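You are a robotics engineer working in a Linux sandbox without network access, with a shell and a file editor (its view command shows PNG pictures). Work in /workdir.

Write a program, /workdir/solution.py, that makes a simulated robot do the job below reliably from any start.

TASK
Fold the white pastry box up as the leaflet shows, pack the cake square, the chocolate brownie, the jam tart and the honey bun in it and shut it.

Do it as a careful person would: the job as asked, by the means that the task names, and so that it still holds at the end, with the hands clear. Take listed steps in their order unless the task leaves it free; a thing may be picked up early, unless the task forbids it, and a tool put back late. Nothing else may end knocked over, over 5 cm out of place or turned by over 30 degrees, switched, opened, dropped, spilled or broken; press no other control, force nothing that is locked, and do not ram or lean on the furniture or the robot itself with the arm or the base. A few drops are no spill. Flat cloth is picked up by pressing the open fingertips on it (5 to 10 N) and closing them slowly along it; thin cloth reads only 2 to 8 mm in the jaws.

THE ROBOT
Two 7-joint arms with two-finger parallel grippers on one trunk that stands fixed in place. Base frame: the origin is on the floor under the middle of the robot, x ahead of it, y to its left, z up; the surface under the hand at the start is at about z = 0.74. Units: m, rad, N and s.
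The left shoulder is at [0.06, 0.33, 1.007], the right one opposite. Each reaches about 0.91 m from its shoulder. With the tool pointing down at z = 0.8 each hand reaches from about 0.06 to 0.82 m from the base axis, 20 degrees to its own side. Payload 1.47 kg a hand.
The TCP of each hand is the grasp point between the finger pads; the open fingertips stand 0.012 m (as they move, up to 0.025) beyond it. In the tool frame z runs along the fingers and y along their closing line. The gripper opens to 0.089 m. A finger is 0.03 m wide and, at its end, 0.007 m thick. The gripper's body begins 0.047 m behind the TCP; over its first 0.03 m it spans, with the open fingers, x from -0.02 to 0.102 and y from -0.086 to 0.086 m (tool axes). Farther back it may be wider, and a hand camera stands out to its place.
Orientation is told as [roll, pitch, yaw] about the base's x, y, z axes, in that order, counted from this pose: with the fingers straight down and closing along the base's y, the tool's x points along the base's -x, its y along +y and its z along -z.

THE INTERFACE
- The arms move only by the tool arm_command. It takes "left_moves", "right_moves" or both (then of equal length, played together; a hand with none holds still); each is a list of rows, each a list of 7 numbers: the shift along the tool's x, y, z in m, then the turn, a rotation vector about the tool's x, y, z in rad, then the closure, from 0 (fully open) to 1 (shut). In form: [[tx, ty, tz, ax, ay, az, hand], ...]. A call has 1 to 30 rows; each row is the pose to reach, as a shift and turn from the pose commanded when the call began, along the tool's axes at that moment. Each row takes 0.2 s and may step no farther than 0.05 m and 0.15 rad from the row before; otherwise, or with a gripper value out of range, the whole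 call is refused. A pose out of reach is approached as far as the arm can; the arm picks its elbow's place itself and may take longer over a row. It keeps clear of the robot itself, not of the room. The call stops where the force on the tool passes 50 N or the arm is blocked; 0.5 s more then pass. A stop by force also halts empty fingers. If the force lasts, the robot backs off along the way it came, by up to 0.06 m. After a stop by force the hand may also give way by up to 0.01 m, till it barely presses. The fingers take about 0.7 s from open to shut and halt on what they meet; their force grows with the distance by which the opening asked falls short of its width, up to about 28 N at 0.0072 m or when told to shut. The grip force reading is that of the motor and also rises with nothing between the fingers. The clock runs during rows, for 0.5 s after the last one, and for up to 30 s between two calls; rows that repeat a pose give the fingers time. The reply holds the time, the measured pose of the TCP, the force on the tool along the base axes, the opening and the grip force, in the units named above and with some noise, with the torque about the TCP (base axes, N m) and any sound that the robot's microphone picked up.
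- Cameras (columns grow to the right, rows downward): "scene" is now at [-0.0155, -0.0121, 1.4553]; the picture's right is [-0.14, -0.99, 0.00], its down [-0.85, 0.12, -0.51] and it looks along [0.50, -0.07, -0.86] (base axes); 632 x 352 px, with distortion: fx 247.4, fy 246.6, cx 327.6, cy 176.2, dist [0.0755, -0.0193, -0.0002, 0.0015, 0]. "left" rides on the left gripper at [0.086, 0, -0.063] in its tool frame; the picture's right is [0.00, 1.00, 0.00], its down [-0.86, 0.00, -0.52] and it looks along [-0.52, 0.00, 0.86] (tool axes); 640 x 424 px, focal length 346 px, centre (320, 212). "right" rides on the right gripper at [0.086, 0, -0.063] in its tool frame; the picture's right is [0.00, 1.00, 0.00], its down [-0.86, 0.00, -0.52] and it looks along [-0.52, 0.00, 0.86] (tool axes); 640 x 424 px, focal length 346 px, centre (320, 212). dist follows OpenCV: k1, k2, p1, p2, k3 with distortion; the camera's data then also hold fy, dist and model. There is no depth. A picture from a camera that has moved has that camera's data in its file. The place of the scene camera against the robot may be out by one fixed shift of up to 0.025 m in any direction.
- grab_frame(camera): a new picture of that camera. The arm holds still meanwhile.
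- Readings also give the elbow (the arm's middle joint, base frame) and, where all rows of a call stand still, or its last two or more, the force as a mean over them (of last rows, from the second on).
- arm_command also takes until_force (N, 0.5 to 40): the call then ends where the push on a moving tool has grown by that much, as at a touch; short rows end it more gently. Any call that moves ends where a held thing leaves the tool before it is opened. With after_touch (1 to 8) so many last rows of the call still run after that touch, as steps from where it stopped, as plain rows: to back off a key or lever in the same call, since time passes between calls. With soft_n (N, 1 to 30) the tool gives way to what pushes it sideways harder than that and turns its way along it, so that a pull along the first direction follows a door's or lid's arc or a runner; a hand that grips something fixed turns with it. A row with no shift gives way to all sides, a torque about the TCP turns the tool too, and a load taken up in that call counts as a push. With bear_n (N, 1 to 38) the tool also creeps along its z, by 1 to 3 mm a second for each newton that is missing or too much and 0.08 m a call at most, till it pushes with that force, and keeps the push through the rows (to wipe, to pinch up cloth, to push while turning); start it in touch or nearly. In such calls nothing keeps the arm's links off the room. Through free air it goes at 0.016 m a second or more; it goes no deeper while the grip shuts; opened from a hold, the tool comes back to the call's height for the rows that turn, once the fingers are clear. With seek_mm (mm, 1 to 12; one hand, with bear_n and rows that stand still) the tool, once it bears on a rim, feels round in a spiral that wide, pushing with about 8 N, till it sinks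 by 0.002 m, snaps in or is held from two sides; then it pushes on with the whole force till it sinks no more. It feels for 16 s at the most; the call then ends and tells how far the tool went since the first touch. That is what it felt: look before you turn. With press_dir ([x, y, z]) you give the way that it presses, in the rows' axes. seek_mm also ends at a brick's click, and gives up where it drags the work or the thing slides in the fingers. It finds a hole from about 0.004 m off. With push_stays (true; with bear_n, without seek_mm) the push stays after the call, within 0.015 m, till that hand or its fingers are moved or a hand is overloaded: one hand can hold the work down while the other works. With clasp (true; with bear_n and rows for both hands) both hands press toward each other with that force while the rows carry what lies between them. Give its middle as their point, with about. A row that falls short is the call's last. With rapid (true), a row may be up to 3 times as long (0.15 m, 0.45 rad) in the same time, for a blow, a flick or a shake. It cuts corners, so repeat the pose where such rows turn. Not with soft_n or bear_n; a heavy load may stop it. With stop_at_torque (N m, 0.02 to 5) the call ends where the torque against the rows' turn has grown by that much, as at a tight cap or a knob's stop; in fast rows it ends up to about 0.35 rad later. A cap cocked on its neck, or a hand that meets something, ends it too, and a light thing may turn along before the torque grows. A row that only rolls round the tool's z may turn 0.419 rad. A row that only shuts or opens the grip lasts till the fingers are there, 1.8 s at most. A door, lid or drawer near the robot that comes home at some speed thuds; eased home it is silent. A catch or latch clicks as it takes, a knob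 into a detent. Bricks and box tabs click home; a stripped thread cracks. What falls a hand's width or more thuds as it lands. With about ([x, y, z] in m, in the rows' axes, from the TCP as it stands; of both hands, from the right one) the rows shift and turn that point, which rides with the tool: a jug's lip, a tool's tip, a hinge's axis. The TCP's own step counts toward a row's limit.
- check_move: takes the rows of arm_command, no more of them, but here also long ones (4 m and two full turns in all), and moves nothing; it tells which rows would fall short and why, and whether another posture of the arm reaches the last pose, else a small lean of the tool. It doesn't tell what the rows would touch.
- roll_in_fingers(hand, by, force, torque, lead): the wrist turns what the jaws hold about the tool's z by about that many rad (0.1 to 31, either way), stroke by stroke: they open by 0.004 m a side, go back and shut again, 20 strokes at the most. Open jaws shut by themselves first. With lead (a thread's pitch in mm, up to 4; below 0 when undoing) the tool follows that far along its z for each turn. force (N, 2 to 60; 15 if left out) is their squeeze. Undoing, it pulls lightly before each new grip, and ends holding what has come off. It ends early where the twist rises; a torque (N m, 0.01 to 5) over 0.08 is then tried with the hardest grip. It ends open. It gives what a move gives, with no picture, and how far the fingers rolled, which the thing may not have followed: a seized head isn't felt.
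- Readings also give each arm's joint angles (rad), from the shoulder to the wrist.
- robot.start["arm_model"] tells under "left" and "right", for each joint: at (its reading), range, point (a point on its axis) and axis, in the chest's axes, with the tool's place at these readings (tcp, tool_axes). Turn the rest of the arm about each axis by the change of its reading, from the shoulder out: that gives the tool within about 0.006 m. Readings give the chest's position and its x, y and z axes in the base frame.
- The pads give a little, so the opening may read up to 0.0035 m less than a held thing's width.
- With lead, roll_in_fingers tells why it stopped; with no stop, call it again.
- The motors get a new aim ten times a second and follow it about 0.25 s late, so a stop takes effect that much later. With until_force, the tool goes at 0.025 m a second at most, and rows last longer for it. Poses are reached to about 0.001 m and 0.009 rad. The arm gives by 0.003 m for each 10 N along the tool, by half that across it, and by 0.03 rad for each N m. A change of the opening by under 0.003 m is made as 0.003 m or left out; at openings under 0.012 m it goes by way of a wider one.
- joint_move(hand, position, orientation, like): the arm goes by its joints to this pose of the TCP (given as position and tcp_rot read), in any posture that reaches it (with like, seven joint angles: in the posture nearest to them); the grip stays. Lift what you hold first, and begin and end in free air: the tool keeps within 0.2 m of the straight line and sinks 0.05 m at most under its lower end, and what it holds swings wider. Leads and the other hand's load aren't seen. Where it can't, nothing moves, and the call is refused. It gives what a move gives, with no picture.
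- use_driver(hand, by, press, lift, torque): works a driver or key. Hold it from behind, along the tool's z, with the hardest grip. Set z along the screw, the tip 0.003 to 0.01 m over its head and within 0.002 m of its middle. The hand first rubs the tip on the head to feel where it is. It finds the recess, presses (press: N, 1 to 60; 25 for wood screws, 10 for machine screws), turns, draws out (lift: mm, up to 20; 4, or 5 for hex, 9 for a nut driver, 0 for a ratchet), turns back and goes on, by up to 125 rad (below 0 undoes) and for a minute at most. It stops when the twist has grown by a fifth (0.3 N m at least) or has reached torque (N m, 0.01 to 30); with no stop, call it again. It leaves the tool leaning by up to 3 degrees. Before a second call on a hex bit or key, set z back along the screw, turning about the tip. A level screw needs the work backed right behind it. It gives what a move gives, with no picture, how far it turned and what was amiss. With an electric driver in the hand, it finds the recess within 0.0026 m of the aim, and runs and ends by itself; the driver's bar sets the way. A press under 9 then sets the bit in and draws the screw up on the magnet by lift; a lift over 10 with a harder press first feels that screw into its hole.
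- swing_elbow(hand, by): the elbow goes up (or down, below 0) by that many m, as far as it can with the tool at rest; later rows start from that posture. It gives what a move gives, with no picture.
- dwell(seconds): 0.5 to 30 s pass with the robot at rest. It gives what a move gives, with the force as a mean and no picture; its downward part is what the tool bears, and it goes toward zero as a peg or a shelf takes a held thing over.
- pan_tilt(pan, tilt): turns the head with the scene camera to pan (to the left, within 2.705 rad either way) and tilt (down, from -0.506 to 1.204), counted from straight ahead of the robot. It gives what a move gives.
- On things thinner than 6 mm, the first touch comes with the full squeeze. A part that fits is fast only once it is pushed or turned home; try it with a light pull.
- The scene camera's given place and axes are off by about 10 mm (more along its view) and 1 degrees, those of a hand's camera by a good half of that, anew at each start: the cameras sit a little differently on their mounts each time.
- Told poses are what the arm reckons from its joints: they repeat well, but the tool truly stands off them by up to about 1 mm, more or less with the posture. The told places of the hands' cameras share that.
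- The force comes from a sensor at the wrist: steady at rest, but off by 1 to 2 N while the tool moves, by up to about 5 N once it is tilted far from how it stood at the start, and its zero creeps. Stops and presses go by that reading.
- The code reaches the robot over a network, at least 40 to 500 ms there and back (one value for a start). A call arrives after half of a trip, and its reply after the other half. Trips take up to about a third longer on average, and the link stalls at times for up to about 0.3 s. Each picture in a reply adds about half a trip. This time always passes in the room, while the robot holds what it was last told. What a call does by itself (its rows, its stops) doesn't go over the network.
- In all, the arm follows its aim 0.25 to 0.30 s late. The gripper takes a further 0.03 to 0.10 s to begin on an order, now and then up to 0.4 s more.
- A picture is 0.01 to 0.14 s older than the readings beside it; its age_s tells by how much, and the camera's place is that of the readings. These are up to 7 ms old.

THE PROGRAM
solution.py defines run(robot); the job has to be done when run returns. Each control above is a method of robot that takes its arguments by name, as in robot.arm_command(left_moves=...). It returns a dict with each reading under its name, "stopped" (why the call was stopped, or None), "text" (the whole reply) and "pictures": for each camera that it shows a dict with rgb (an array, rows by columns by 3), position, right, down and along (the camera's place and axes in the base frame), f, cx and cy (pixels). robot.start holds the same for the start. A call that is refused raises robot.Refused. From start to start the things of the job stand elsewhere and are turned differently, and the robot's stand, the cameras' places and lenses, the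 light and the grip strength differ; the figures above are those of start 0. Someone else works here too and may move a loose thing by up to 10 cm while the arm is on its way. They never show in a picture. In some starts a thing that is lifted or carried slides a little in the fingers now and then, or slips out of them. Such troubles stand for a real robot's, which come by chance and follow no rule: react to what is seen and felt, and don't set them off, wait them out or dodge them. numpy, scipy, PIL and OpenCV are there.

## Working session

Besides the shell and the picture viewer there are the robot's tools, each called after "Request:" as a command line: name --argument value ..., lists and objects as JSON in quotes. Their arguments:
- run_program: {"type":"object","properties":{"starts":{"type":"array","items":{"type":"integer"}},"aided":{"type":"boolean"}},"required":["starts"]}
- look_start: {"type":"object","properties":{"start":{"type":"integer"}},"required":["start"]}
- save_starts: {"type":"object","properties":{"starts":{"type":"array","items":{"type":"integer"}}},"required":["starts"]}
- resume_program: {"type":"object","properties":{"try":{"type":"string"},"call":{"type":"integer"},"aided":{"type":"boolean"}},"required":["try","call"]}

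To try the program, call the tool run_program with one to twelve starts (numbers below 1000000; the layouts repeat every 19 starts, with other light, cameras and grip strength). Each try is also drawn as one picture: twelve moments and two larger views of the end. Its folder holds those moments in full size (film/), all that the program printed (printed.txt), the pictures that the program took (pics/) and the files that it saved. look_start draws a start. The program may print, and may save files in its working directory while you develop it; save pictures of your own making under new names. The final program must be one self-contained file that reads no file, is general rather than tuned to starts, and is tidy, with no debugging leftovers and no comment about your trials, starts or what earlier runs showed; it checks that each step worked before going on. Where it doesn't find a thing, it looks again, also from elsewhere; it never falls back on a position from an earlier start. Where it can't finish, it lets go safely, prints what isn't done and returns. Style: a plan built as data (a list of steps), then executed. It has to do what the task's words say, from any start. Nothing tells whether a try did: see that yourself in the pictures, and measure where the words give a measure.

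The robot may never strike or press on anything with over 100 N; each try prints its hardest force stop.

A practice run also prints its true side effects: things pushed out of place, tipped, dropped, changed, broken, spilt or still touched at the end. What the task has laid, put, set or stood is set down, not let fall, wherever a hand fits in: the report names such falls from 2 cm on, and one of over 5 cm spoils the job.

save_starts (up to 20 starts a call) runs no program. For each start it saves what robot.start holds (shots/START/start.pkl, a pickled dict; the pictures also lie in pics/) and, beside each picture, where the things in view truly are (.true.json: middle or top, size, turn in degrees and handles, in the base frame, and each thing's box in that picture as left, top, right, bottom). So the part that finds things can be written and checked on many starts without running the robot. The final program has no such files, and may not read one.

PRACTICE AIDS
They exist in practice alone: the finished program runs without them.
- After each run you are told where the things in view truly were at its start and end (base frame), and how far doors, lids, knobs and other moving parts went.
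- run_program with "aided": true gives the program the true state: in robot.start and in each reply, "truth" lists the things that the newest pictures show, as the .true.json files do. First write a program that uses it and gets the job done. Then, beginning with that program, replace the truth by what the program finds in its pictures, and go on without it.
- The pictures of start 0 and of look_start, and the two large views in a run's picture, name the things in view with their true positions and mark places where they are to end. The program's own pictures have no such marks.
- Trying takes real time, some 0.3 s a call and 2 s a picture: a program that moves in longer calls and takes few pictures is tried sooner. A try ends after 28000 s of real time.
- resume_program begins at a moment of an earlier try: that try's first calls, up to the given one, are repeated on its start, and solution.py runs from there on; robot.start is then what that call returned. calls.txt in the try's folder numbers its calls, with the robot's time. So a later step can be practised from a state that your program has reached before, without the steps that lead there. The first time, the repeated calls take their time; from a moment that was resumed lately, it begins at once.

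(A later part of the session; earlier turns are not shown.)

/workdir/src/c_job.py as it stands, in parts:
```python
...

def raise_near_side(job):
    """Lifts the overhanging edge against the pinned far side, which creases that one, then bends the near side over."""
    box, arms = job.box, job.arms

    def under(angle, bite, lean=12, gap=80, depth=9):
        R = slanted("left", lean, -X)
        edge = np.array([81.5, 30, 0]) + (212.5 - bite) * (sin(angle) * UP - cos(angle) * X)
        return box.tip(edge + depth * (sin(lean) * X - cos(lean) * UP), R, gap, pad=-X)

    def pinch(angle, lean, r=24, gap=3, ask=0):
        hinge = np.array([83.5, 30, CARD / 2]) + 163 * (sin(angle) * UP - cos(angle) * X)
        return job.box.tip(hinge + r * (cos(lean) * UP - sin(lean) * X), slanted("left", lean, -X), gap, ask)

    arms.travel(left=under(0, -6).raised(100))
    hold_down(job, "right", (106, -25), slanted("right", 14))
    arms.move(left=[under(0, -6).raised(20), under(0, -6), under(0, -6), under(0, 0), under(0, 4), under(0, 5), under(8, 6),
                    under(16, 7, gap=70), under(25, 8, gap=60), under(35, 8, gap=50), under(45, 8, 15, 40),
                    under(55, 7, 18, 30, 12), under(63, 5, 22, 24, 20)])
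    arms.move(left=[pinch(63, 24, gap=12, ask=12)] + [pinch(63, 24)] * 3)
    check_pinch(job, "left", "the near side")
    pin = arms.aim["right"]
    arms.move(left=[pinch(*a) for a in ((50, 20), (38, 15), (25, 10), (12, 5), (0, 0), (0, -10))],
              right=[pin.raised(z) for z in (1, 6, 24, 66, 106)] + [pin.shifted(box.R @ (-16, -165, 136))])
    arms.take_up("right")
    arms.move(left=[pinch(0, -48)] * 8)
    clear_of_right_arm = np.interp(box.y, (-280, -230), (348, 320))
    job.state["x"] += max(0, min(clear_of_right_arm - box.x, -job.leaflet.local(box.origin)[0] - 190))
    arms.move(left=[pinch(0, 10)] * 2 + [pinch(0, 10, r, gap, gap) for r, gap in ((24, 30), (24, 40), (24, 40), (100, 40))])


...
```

```bash
cd /workdir && W=230 ./lg 072_start9 20; W=230 ./lg 072_start10 20; W=230 ./lg 072_start13 20;  W=230 ./lg 072_start18 20
```

```text
== 20 shut the lid after call 260 t=517.9
   261 shut_lid:22 L[0,105,129]F[0,0,0]g0/21 R[-2,-319,125]F[0,0,0]g0/23  d[0,0]-0 
   262 shut_lid:23 L[-1,92,38]F[1,0,0]g0/22  d[0,0]-0 
   263 shut_lid:24 R[-2,-112,73]F[0,-1,1]g85/0 bw=85 lid=7 d[0,1]-0 
   264 shut_lid:26 R[-2,-69,74]F[0,-2,0]g85/0 bw=90 lid=29 d[0,1]-0 
   265 shut_lid:27 R[-2,-56,52]F[-1,0,2]g85/0.7 lid=64 d[0,1]-0 
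   266 shut_lid:28 L[0,125,83]F[0,0,0]g0/21  d[0,1]-0 
   267 shut_lid:29 R[-2,-53,48]F[0,0,2]g85/0.9 lid=72 d[0,4]-0 
   268 shut_lid:30 L[0,73,81]F[0,4,0]g0/20 bw=86 lid=78 flap=93 d[0,0]-0 
   269 shut_lid:31 L[0,76,62]F[1,4,-2]g0/22 R[-1,-51,43]F[-1,-3,7]g87/4.4 lid=84 flap=95 d[0,0]-0 
   270 shut_lid:32 L[-1,107,77]F[0,0,0]g0/21 flap=92 d[0,1]-0 stopped in row 3 (right hand): the held thing left the tool; 
   271 shut_lid:32 L[0,115,125]F[0,0,0]g0/21  d[0,1]-0 
   272 shut_lid:33 R[-1,-50,33]F[0,0,1]g85/0 bw=89 lid=92 d[0,1]-0 
   273 shut_lid:34 L[-1,62,52]F[0,0,0]g0/21 flap=87 d[0,1]-0 
   274 shut_lid:35 L[0,63,142]F[1,0,0]g0/21 R[-2,-80,132]F[0,0,1]g85/0  d[0,1]-0 
   275 look_down:4 L[0,83,194]F[0,0,0]g89/0 R[7,-144,297]F[0,0,0]g88/0  d[0,1]-0 
  true ns=91 ffe=90 nfe=90 fw=89 wt=88 iw=91 lid=93 fw=92 nw=92 flap=86 x=420 yaw=0 | err ffe=18.1 nfe=16.7 fw=-4.7
== end 278 fs=90 ns=91 ffe=90 nfe=90 fbe=89 nbe=90 fw=89 wt=88 iw=91 bw=88 lid=93 fw=92 nw=92 flap=86 x=420 yaw=0
== 20 shut the lid after call 256 t=567.6
   257 shut_lid:22 L[0,105,130]F[1,0,0]g0/21 R[-2,-321,119]F[0,0,0]g0/19  d[0,0]+1 
   258 shut_lid:23 L[0,92,37]F[1,0,0]g0/21  d[0,0]+1 
   259 shut_lid:24 R[-3,-113,73]F[0,-1,-1]g85/0 bw=84 lid=6 d[-1,2]-0 
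   260 shut_lid:26 R[-3,-71,73]F[0,-3,0]g86/0.7 bw=91 lid=28 d[0,2]+1 
   261 shut_lid:27 R[-2,-57,52]F[0,0,2]g86/0.8 lid=64 d[0,2]+1 
   262 shut_lid:28 L[-1,125,84]F[1,0,0]g0/21  d[0,2]+1 
   263 shut_lid:29 R[-2,-54,47]F[1,0,2]g86/0.6 lid=73 d[0,5]+1 
   264 shut_lid:30 L[0,73,82]F[1,3,-1]g0/21 nbe=89 bw=86 lid=78 flap=92 d[0,0]+1 
   265 shut_lid:31 L[0,76,63]F[1,3,-1]g0/21 R[-2,-52,42]F[0,-2,5]g86/3.0 lid=84 d[0,0]+1 
   266 shut_lid:32 L[0,106,73]F[1,0,0]g0/21  d[0,0]+1 stopped in row 3 (right hand): the held thing left the tool; 
   267 shut_lid:32 L[-1,115,125]F[1,0,0]g0/21  d[0,0]+1 
   268 shut_lid:33 R[-3,-50,32]F[1,-1,2]g85/1.2 lid=94 d[0,1]+1 
   269 shut_lid:34 L[0,62,52]F[0,0,0]g0/21 flap=86 d[0,1]+1 
   270 shut_lid:35 L[0,63,142]F[0,0,0]g0/21 R[-2,-80,131]F[0,0,0]g85/0  d[0,1]+1 
   271 look_down:4 L[-1,84,194]F[0,0,0]g89/0 R[9,-144,296]F[0,0,0]g88/0  d[0,1]+1 
  true ns=91 ffe=90 nfe=90 fw=89 wt=90 iw=89 lid=94 fw=93 nw=93 flap=85 x=420 yaw=0 | err ffe=12.7 nfe=16.9 lid=-6.5 fw=-5.1 nw=-5.4
== end 274 fs=90 ns=91 ffe=90 nfe=90 fbe=90 nbe=90 fw=89 wt=90 iw=89 bw=88 lid=94 fw=93 nw=93 flap=85 x=420 yaw=0
== 20 shut the lid after call 262 t=538.5
   263 shut_lid:22 L[0,106,129]F[0,0,-1]g0/16 R[-2,-316,131]F[0,1,1]g0/15  d[0,2]-0 
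   264 shut_lid:23 L[0,93,38]F[0,0,-1]g0/16  d[0,2]-0 
   265 shut_lid:24 R[-2,-111,75]F[0,0,2]g84/0 bw=85 lid=7 d[0,2]-0 
   266 shut_lid:26 R[-2,-68,76]F[0,-1,3]g85/0.7 bw=90 lid=28 d[0,3]-0 
   267 shut_lid:27 R[-1,-56,54]F[0,1,3]g85/1.1 lid=63 d[0,2]-0 
   268 shut_lid:28 L[-1,126,83]F[0,0,-1]g0/16  d[0,3]-0 
   269 shut_lid:29 R[-2,-52,49]F[0,0,3]g85/0.6 lid=71 d[0,7]-1 
   270 shut_lid:30 L[-1,73,81]F[0,3,-1]g0/16 bw=85 lid=75 flap=108 d[0,6]-1 
   271 shut_lid:31 L[0,77,63]F[0,2,-3]g0/16 R[-1,-50,46]F[-1,0,8]g87/3.7 lid=82 flap=106 d[0,5]-1 
   272 shut_lid:32 L[-1,116,125]F[0,-1,-1]g0/17 lid=84 flap=92 d[0,5]-1 
   273 shut_lid:33 R[-1,-49,34]F[0,1,2]g85/0.6 bw=90 lid=91 d[0,5]-1 
   274 shut_lid:34 L[-1,63,52]F[0,0,0]g0/16 bw=88 lid=93 flap=86 d[0,5]-1 
   275 shut_lid:35 L[0,63,142]F[0,0,0]g0/16 R[-3,-79,134]F[0,1,1]g84/0  d[0,5]-1 
   276 look_down:4 L[0,84,193]F[0,0,-1]g89/0 R[5,-142,299]F[0,1,1]g88/0  d[0,5]-1 
  true ns=90 ffe=90 nfe=90 fw=89 wt=91 iw=88 lid=93 fw=92 nw=92 flap=86 x=420 y=4 yaw=-1 | err nfe=17.1 fw=-5.1 y=-1.9
== end 279 fs=90 ns=90 ffe=90 nfe=90 fbe=90 nbe=90 fw=89 wt=91 iw=88 bw=88 lid=93 fw=92 nw=92 flap=86 x=420 y=4 yaw=-1
== 20 shut the lid after call 246 t=565.9
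   247 shut_lid:22 L[0,105,130]F[0,0,-1]g0/21 R[-2,-319,125]F[0,1,0]g0/20  d[0,-1]-0 
   248 shut_lid:23 L[0,92,38]F[0,1,-1]g0/21  d[0,-1]-0 
   249 shut_lid:24 R[-1,-112,73]F[0,0,0]g85/0 bw=85 lid=7 d[0,1]-0 
   250 shut_lid:26 R[-2,-69,73]F[0,-1,0]g85/0.6 bw=91 lid=29 d[-1,2]-0 
   251 shut_lid:27 R[-1,-57,52]F[-1,0,1]g85/0 lid=64 d[0,1]-0 
   252 shut_lid:28 L[-1,126,84]F[0,1,-1]g0/21  d[0,1]-0 
   253 shut_lid:29 R[-1,-53,47]F[0,1,1]g85/1.1 lid=73 d[-1,5]-0 
   254 shut_lid:30 L[0,73,82]F[0,5,-1]g0/21 nbe=89 bw=86 lid=78 flap=86 d[-1,-1]-0 
   255 shut_lid:31 L[2,77,67]F[0,6,6]g0/21 R[-1,-51,48]F[-6,-7,15]g89/9  d[-1,-1]-0 
   256 shut_lid:32 L[0,116,125]F[0,0,-1]g0/21  d[0,0]-0 
   257 shut_lid:33 R[1,-47,48]F[-7,-9,35]g88/8  d[2,3]-0 
   258 shut_lid:34 L[4,59,91]F[-1,0,3]g0/0.7 wt=95 iw=84 d[2,5]+1 stops so far: 1, the hardest at 64 N | stopped in row 10 (left hand): the force on the tool passed its limit at 64 N (the readings are from after the stop); 
  !! the arm was stopped: stopped in row 10 (left hand): the force on the tool passed its limit at 64 N (the readings are from after the stop); 
   259 let_go:7 L[3,65,173]F[0,0,-1]g0/0  d[2,5]+1 stops so far: 1, the hardest at 64 N
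   260 let_go:7 R[4,-55,159]F[0,0,0]g88/0 bw=67 lid=57 flap=66 d[3,7]+1 stops so far: 1, the hardest at 64 N
   261 look_down:4 L[1,83,194]F[0,0,-1]g89/0 R[10,-142,303]F[0,0,0]g88/0 lid=47 d[3,7]+1 stops so far: 1, the hardest at 64 N
  true ns=91 ffe=90 nfe=90 fw=90 wt=95 iw=84 lid=47 fw=93 nw=93 flap=66 x=424 y=8 yaw=1 | err ffe=19.9 nfe=16.9 wt=-5.7 iw=5.7 lid=47.1
   265 shut_lid:22 L[0,105,130]F[0,0,-1]g0/21 R[-1,-176,274]F[0,1,0]g0/22  d[0,1]+0 stops so far: 1, the hardest at 64 N
   266 shut_lid:23 L[0,91,38]F[0,1,-1]g0/22  d[0,0]+0 stops so far: 1, the hardest at 64 N
   267 shut_lid:24 R[-1,-111,80]F[0,1,0]g86/0 bw=56 lid=52 d[0,0]+0 stops so far: 1, the hardest at 64 N
   268 shut_lid:26 R[-1,-69,80]F[1,-1,0]g86/0.7 bw=86 lid=50 d[0,1]+0 stops so far: 1, the hardest at 64 N
   269 shut_lid:27 R[-1,-56,58]F[0,1,0]g86/0.6 bw=88 lid=64 d[0,0]+0 stops so far: 1, the hardest at 64 N
   270 shut_lid:28 L[-1,124,84]F[0,0,-1]g0/22  d[0,0]+0 stops so far: 1, the hardest at 64 N
   271 shut_lid:29 R[-1,-52,55]F[0,1,0]g86/0 bw=90 lid=70 d[0,0]+0 stops so far: 1, the hardest at 64 N
   272 shut_lid:30 L[0,71,82]F[0,3,-1]g0/22 bw=85 lid=75 flap=100 d[0,1]+0 stops so far: 1, the hardest at 64 N
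   273 shut_lid:31 L[0,75,63]F[0,3,-2]g0/22 R[0,-50,48]F[-1,-1,4]g86/1.8 lid=81 d[0,1]+0 stops so far: 1, the hardest at 64 N
   274 shut_lid:32 L[0,115,125]F[0,0,-1]g0/21 flap=92 d[0,1]+0 stops so far: 1, the hardest at 64 N
   275 shut_lid:33 R[-1,-48,38]F[1,0,0]g85/0 lid=91 flap=88 d[0,1]+0 stops so far: 1, the hardest at 64 N
   276 shut_lid:34 L[0,62,52]F[0,0,0]g0/22 lid=93 flap=86 d[0,1]+0 stops so far: 1, the hardest at 64 N
   277 shut_lid:35 L[1,62,142]F[0,0,-1]g0/22 R[-1,-79,137]F[0,1,0]g85/0  d[0,1]+0 stops so far: 1, the hardest at 64 N
   278 look_down:4 L[2,83,193]F[0,0,-1]g88/0 R[7,-142,302]F[0,1,0]g88/0  d[0,1]+0 stops so far: 1, the hardest at 64 N
  true fs=90 ffe=90 nfe=90 fw=90 wt=95 iw=84 lid=93 fw=93 nw=93 flap=86 x=424 y=8 yaw=1 | err ffe=20.0 nfe=17.1 wt=-5.6 iw=5.7
== end 281 fs=90 ns=91 ffe=90 nfe=90 fbe=89 nbe=90 fw=90 wt=95 iw=84 bw=88 lid=93 fw=93 nw=93 flap=86 x=424 y=8 yaw=1
```

```bash
cd /workdir && W=200 ./lg 072_start14 20; W=200 ./lg 072_start15 20 | sed -n 24,60p; grep -h -A14 '^== 20' runs/058*/log.txt runs/059*/log.txt runs/06*/log.txt | grep -E 'shut_lid:(29|30|31|33) ' | cut -c1-130
```

```text
== 20 shut the lid after call 268 t=525.2
   269 shut_lid:22 L[0,106,130]F[0,0,0]g0/15 R[-2,-317,132]F[0,0,0]g0/15  d[0,-2]-0 
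   270 shut_lid:23 L[0,92,38]F[0,1,0]g0/14  d[0,-2]-0 
   271 shut_lid:24 R[-2,-112,74]F[-1,0,-1]g84/0 bw=85 lid=6 d[0,1]-0 
   272 shut_lid:26 R[-2,-70,75]F[-1,-2,-1]g85/0 bw=90 lid=28 d[0,2]-0 
   273 shut_lid:27 R[2,-58,67]F[-1,-7,25]g87/0 fbe=99 nbe=100 lid=41 d[0,4]-0 
   274 shut_lid:28 L[0,125,85]F[0,1,0]g0/15  d[-1,25]-0 
   275 shut_lid:29 R[0,-53,54]F[-2,-5,12]g86/0  d[-1,25]-0 
   276 shut_lid:30 L[0,71,82]F[0,1,0]g0/15  d[-1,25]-0 
   277 shut_lid:31 L[0,75,64]F[0,1,0]g0/15 R[1,-50,48]F[0,-5,15]g83/0  d[-1,25]-0 
   278 shut_lid:32 L[0,115,125]F[0,1,0]g0/14 fw=78 d[-1,25]-0 
   279 shut_lid:33 R[-2,-50,33]F[-1,0,-1]g86/0 fbe=91 nbe=91 bw=70 lid=25 d[-3,99]+1 
   280 shut_lid:34 L[0,62,52]F[0,0,0]g0/15 bw=67 d[-3,107]+1 
   281 shut_lid:35 L[0,62,142]F[0,0,0]g0/15 R[-2,-79,133]F[0,0,0]g85/0 bw=57 d[-3,107]+1 
   282 look_down:4 L[0,84,194]F[0,0,0]g89/0 R[7,-141,298]F[0,0,-1]g88/0 lid=20 d[-3,107]+1 
  true fs=89 ns=90 fbe=91 nbe=91 wt=91 iw=88 lid=20 fw=78 nw=92 flap=64 x=418 y=109 yaw=1 | err fbe=-5.9 nbe=-3.3 lid=65.4 fw=-3.1 nw=-5.2 flap=21.6 y=4.8
== end 285 fs=89 ns=90 ffe=90 nfe=90 fbe=91 nbe=91 fw=89 wt=91 iw=88 bw=57 lid=20 fw=78 nw=92 flap=64 x=418 y=109 yaw=1
   274 shut_lid:28 L[0,125,84]F[0,1,0]g0/22  d[1,2]-0 
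   275 shut_lid:29 R[1,-52,54]F[0,0,0]g85/0.6 lid=74 d[0,2]-0 
   276 shut_lid:30 L[1,76,78]F[1,8,-7]g0/22 bw=84 lid=68 flap=85 d[2,0]-0 
   277 shut_lid:31 L[1,80,60]F[2,7,-9]g0/22 R[3,-51,59]F[-5,-9,24]g90/15 bw=86 lid=71 flap=89 d[1,1]-0 
   278 shut_lid:32 L[0,116,125]F[0,1,0]g0/22 bw=89 lid=79 flap=9 d[1,6]-0 stopped in row 5 (right hand): the held thing left the tool; 
   279 shut_lid:32 L[0,115,125]F[0,1,0]g0/22  d[1,6]-0 
   280 shut_lid:33 R[1,-48,39]F[0,0,1]g85/0 lid=87 d[1,6]-0 
   281 shut_lid:34 L[0,61,55]F[-2,2,8]g0/22 lid=89 flap=-1 d[1,6]-0 
   282 shut_lid:35 L[0,62,142]F[0,1,0]g0/22 R[1,-79,138]F[0,1,0]g84/0 bw=83 lid=66 flap=12 d[1,6]-0 
   283 look_down:4 L[1,84,193]F[0,1,0]g89/0 R[9,-142,303]F[0,1,0]g88/0 lid=53 flap=15 d[1,6]-0 
  true ns=91 ffe=90 nfe=90 fw=89 wt=88 iw=91 lid=53 fw=92 nw=93 flap=15 x=423 y=6 yaw=0 | err ffe=14.6 nfe=12.3 lid=40.4 nw=-4.6 flap=70.7
   287 shut_lid:22 L[1,105,130]F[0,1,0]g0/21 R[0,-175,274]F[0,1,0]g0/22  d[0,-1]-1 
   288 shut_lid:23 L[0,92,38]F[0,1,0]g0/20  d[0,-1]-1 
   289 shut_lid:24 R[0,-111,80]F[-1,1,1]g85/0 bw=54 lid=56 d[0,-1]-1 
   290 shut_lid:26 R[0,-68,80]F[0,0,1]g85/0 bw=87 d[0,1]-1 
   291 shut_lid:27 R[1,-56,58]F[-1,0,0]g85/0.4 lid=66 d[1,1]+0 
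   292 shut_lid:28 L[0,125,84]F[0,1,0]g0/20  d[1,2]-1 
   293 shut_lid:29 R[0,-53,53]F[0,1,0]g85/0 lid=75 d[1,2]-1 
   294 shut_lid:30 L[1,75,83]F[1,8,2]g0/21 flap=4 d[2,-1]-1 
   295 shut_lid:31 L[1,79,65]F[0,8,3]g0/20 R[1,-53,47]F[0,-5,3]g86/3.4 lid=83 flap=-17 d[2,-3]-1 
   296 shut_lid:32 L[0,86,65]F[0,1,0]g0/21 flap=-10 d[1,0]-1 stopped in row 1 (right hand): the held thing left the tool; 
   297 shut_lid:32 L[-1,115,125]F[0,1,0]g0/21 flap=8 d[1,0]-1 
   298 shut_lid:33 R[1,-49,40]F[0,0,1]g85/0.6 bw=89 lid=88 d[1,0]-1 
   299 shut_lid:34 L[0,62,55]F[-2,2,7]g0/21 lid=91 flap=-7 d[1,0]-1 
   300 shut_lid:35 L[0,62,143]F[0,0,0]g0/21 R[1,-79,139]F[0,1,0]g85/0 bw=84 lid=66 flap=9 d[1,0]-1 
   301 look_down:4 L[1,84,194]F[0,1,0]g89/0 R[9,-142,304]F[0,0,0]g88/0 lid=54 flap=14 d[1,0]-1 
  true fs=90 ffe=90 nfe=90 fw=89 wt=88 iw=91 lid=54 fw=91 nw=92 flap=14 x=424 y=7 yaw=0 | err ffe=14.6 nfe=12.3 lid=37.8 nw=-3.7 flap=72.4
   305 shut_lid:22 L[0,105,129]F[0,1,0]g0/22 R[0,-169,277]F[0,1,0]g0/20  d[0,-1]-1 
   306 shut_lid:23 L[0,92,38]F[0,1,0]g0/23  d[0,-1]-1 
   307 shut_lid:24 R[1,-111,80]F[-1,1,1]g85/0 bw=53 lid=57 d[0,-1]-1 
   308 shut_lid:26 R[1,-69,80]F[0,0,1]g86/0.4 bw=86 d[0,1]+0 
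   309 shut_lid:27 R[1,-56,58]F[0,-1,1]g86/1.1 lid=66 d[0,1]+0 
   310 shut_lid:28 L[0,125,84]F[0,1,1]g0/23  d[0,2]+0 
   311 shut_lid:29 R[1,-52,54]F[0,1,0]g86/0 lid=75 d[0,2]+0 
   312 shut_lid:30 L[1,75,83]F[0,8,2]g0/22 flap=4 d[1,-2]-1 
   313 shut_lid:31 L[2,79,65]F[0,2,0]g0/23 R[2,-53,47]F[-1,-1,1]g86/1.8 lid=82 flap=-16 d[1,-3]-1 stopped in row 5 (right hand): the held thing left the tool; 
   314 shut_lid:31 L[1,78,65]F[0,6,2]g0/23 R[2,-52,47]F[1,-5,1]g87/3.7 flap=-25 d[1,-3]-1 
   281 shut_lid:29 R[-1,-52,54]F[0,0,1]g85/0 lid=68 d[0,3]+0 
   282 shut_lid:30 L[0,72,83]F[1,3,-2]g0/22 bw=86 lid=72 flap=106 d[0,3]+0 
   283 shut_lid:31 L[0,75,64]F[0,4,-2]g0/23 R[0,-50,49]F[-1,-1,5]g86/2.8 nbe=89 lid=80 d[0,3]+0 
   285 shut_lid:33 R[-1,-48,39]F[0,0,0]g85/0 bw=88 lid=89 flap=90 d[0,3]+0 
   299 shut_lid:29 R[0,-52,54]F[0,-1,0]g86/0 lid=68 d[0,6]-0 
   300 shut_lid:30 L[1,71,81]F[-2,3,-2]g0/22 bw=88 flap=111 d[0,6]-0 
   301 shut_lid:31 L[0,75,63]F[-1,2,-3]g0/22 R[0,-50,49]F[0,-2,3]g87/2.4 bw=86 lid=80 flap=106 d[0,6]-0 
   303 shut_lid:33 R[-1,-49,38]F[-1,-1,0]g86/0.7 bw=90 lid=88 d[0,6]-0 
   329 shut_lid:29 R[-1,-52,54]F[-1,-1,1]g85/0.5 lid=68 d[0,5]-0 
   330 shut_lid:30 L[0,72,82]F[0,2,-1]g0/20 bw=87 lid=71 flap=109 d[0,5]-0 
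   331 shut_lid:31 L[0,75,64]F[0,2,-2]g0/20 R[0,-49,49]F[-1,-1,6]g87/3.6 lid=80 flap=107 d[0,4]-0 
   333 shut_lid:33 R[-1,-48,38]F[0,0,0]g85/0 lid=91 flap=89 d[0,4]-0 
   286 shut_lid:29 R[1,-52,54]F[1,-1,2]g86/0.4 lid=68 d[0,5]+0 
   287 shut_lid:30 L[0,71,82]F[0,2,-1]g0/20 bw=88 flap=111 d[1,5]+0 
   288 shut_lid:31 L[0,76,64]F[0,2,-1]g0/20 R[2,-49,49]F[1,-2,5]g86/2.4 fbe=91 nbe=90 bw=86 lid=80 flap=104 d[1,5]+0 
   290 shut_lid:33 R[1,-48,40]F[0,-1,2]g86/0.7 lid=88 d[0,7]+0 
   259 shut_lid:29 R[0,-53,52]F[1,0,1]g85/0 lid=69 d[0,5]+1 
   260 shut_lid:30 L[0,72,80]F[1,4,-1]g0/21 bw=86 lid=73 flap=108 d[0,5]+1 
   261 shut_lid:31 L[-1,76,62]F[1,4,-2]g0/21 R[0,-51,48]F[-1,-1,5]g86/3.1 lid=80 flap=106 d[0,5]+1 
   263 shut_lid:33 R[0,-50,37]F[0,-1,1]g85/0 bw=90 lid=89 d[0,6]+1 
   273 shut_lid:29 R[-1,-52,52]F[1,-1,1]g85/0.8 lid=69 d[0,4]+0 
   274 shut_lid:30 L[0,71,83]F[0,2,-2]g0/18 bw=86 lid=73 flap=107 d[0,4]+0 
   275 shut_lid:31 L[0,76,65]F[-1,3,-2]g0/18 R[-1,-50,48]F[0,-1,6]g87/3.2 nbe=89 lid=80 d[0,3]+0 
   277 shut_lid:33 R[-1,-48,38]F[1,0,1]g85/0.4 bw=90 lid=89 d[0,4]+0 
```

```bash
cd /workdir && for r in 072_start11 072_start9; do grep -E '^== |look_down' runs/$r*/log.txt | sed -E 's/F\[[^]]*\]g[0-9.\/]*//g' | cut -c1-75 | paste -sd' ' | sed 's/== /\n/g' | sed -E 's/ +/ /g; s/^([0-9]+) [a-z].* t=[0-9.]+/\1/' | cut -c1-150; done
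```

```text
0 
1 
2 14 look_down:4 L[24,81,194] R[-31,-150,194] d[0,-2]+0 22 look_down:4 L[1,84,190] R[8,-154,192] d[1,-7]+2 
3 34 look_down:4 L[3,85,190] R[7,-154,194] d[1,0]+0 
4 44 look_down:4 L[2,84,193] R[6,-152,203] d[0,-3]-1 
5 55 look_down:4 L[2,84,193] R[7,-153,204] d[1,-1]-0 
6 66 look_down:4 L[2,83,194] R[8,-154,199] d[0,-3]+0 
7 78 look_down:4 L[1,83,194] R[9,-152,196] d[2,-1]+0 
8 90 look_down:4 L[1,84,194] R[10,-153,196] d[1,-1]+1 
9 98 look_down:4 L[1,85,194] R[10,-154,197] d[0,0]-0 
10 111 look_down:4 L[0,83,194] R[10,-153,199] d[0,-2]+0 
11 137 look_down:4 L[-1,85,180] R[9,-154,196] d[1,0]+0 
12 146 look_down:4 L[0,84,194] R[9,-142,291] lid=-1 d[-2,-1]-0 
13 167 look_down:4 L[0,82,194] R[7,-143,286] d[-1,-1]+0 
14 181 look_down:4 L[1,83,194] R[7,-145,271] d[1,-2]-0 
15 
16 
17 
18 
19 244 look_down:4 L[1,83,194] R[9,-145,275] d[-1,-1]+0 
20 262 look_down:4 L[-1,83,193] R[11,-141,303] lid=47 d[4,9]+0 stops so far 
end 265 fs=90 ns=91 ffe=90 nfe=90 fbe=89 nbe=90 fw=90 wt=95 iw=84 bw=65 

0 
1 
2 14 look_down:4 L[-36,76,194] R[75,-134,194] d[0,-1]-0 21 look_down:4 L[1,84,190] R[9,-154,194] d[14,5]-6 28 look_down:4 L[-2,84,190] R[10,-153,194] 
3 40 look_down:4 L[-3,83,189] R[11,-154,193] d[-2,1]+0 
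4 50 look_down:4 L[-1,84,195] R[12,-152,201] d[-1,-3]-0 
5 61 look_down:4 L[-1,83,194] R[13,-153,203] d[0,-1]+0 
6 72 look_down:4 L[-1,84,193] R[14,-154,200] d[2,-2]+0 
7 84 look_down:4 L[-1,83,194] R[13,-153,199] d[1,-1]-0 
8 96 look_down:4 L[-1,83,193] R[13,-153,198] d[0,0]-0 
9 104 look_down:4 L[0,85,193] R[13,-152,198] d[-1,1]-0 
10 117 look_down:4 L[0,83,193] R[13,-153,198] d[1,-3]-0 
11 143 look_down:4 L[-2,85,180] R[11,-154,195] d[2,0]+0 
12 152 look_down:4 L[-2,83,193] R[11,-143,292] lid=-1 d[-3,0]+0 
13 173 look_down:4 L[0,83,194] R[8,-144,289] d[1,0]+0 
14 187 look_down:4 L[1,83,194] R[7,-145,273] d[2,-2]-0 
15 
16 
17 
18 
19 258 look_down:4 L[0,84,194] R[8,-145,274] d[0,0]+0 
20 275 look_down:4 L[0,83,194] R[7,-144,297] d[0,1]-0 
end 278 fs=90 ns=91 ffe=90 nfe=90 fbe=89 nbe=90 fw=89 wt=88 iw=91 bw=88 
```

```bash
cd /workdir && for d in runs/07[0-2]* runs/06[3-7]* runs/059*; do [ -f $d/log.txt ] && grep -q '^== 3 ' $d/log.txt && echo "$(basename $d) $(sed -n '/^== 3 /,/^== 4 /p' $d/log.txt | grep -E '^   [0-9]' | head -6 | sed -E 's/F\[[^]]*\]g[0-9.\/]*//g; s/ d\[.*//; s/raise_near_s//; s/ +/ /g' | sed -n '1p;5p;6p' | cut -c1-62| paste -sd'|') $(sed -n '/^== 3 /,/^== 4 /p' $d/log.txt | grep -c '!!')"; done
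```

```text
072_start10  32 :13 L[-97,31,98] | 36 :15 L[1,30,167] fs=55 ns=11 bw=25 tilt=57| 37 :18 L[-4,30,166] ns=7 tilt=59 0
072_start11  25 :13 L[-96,30,96] | 29 :15 L[1,29,166] fs=56 ns=10 bw=27 tilt=57| 30 :18 L[-5,29,164] ns=8 tilt=59 0
072_start13  31 :13 L[-94,32,95] | 35 :15 L[5,30,167] fs=54 ns=9 bw=24 tilt=58| 36 :18 L[-1,31,165] ns=6 tilt=60 0
072_start14  31 :13 L[-98,30,96] | 35 :15 L[1,29,166] fs=53 ns=10 bw=23 tilt=57| 36 :18 L[-5,29,164] ns=7 tilt=59 0
072_start15  25 :13 L[-97,30,94] | 29 :15 L[1,29,165] fs=54 ns=11 bw=24 tilt=57| 30 :18 L[-5,29,163] ns=8 tilt=59 0
072_start18  24 :13 L[-98,31,96] | 28 :15 L[1,29,167] fs=55 ns=11 bw=25 tilt=57| 29 :18 L[-4,29,164] ns=8 tilt=59 0
072_start8  24 :13 L[-96,32,94] | 28 :15 L[1,30,163] fs=54 ns=10 bw=24 tilt=57| 29 :18 L[-4,30,162] ns=8 tilt=59 0
072_start9  31 :13 L[-99,30,95] | 35 :15 L[1,30,167] fs=54 ns=10 bw=24 tilt=57| 36 :18 L[-5,29,164] ns=7 tilt=59 0
066_start1  31 :13 L[-98,30,95] | 35 :15 L[0,29,167] fs=55 ns=10 bw=25 tilt=57| 36 :18 L[-6,29,164] ns=8 tilt=59 0
066_start2  32 :13 L[-95,31,95] | 36 :15 L[2,29,166] fs=54 ns=10 bw=24 tilt=57| 37 :18 L[-3,30,164] ns=7 tilt=59 0
066_start3  45 :13 L[-98,32,94] | 49 :15 L[2,32,165] fs=56 ns=10 bw=26 tilt=57| 50 :18 L[-3,32,164] ns=8 tilt=59 0
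066_start4  38 :13 L[-98,30,97] | 42 :15 L[0,28,168] fs=55 ns=11 bw=25 tilt=57| 43 :18 L[-5,28,166] ns=7 tilt=59 0
066_start5  26 :13 L[-97,30,97] | 30 :15 L[0,28,168] fs=56 ns=11 bw=27 tilt=58| 31 :18 L[-5,27,166] ns=7 0
066_start6  31 :13 L[-99,31,96] | 35 :15 L[-1,31,166] fs=53 ns=11 bw=22 tilt=57| 36 :18 L[-6,31,164] ns=8 0
059_start0  31 :13 L[-99,30,95] | 35 :15 L[-1,29,165] fs=55 ns=10 bw=25 tilt=57| 36 :18 L[-6,29,164] ns=8 tilt=59 0
059_start12  61 :13 L[-95,30,99] | 65 :15 L[4,30,169] fs=55 ns=10 bw=25 tilt=58| 66 :18 L[-1,30,169] ns=7 tilt=60 0
059_start6  31 :13 L[-98,30,97] | 35 :15 L[2,30,166] fs=52 ns=11 bw=22 tilt=57| 36 :18 L[-3,30,165] ns=8 0
059_start7  33 :13 L[-97,31,95] | 37 :15 L[3,30,166] fs=54 ns=10 bw=24 tilt=58| 38 :18 L[-2,30,164] ns=7 0
```

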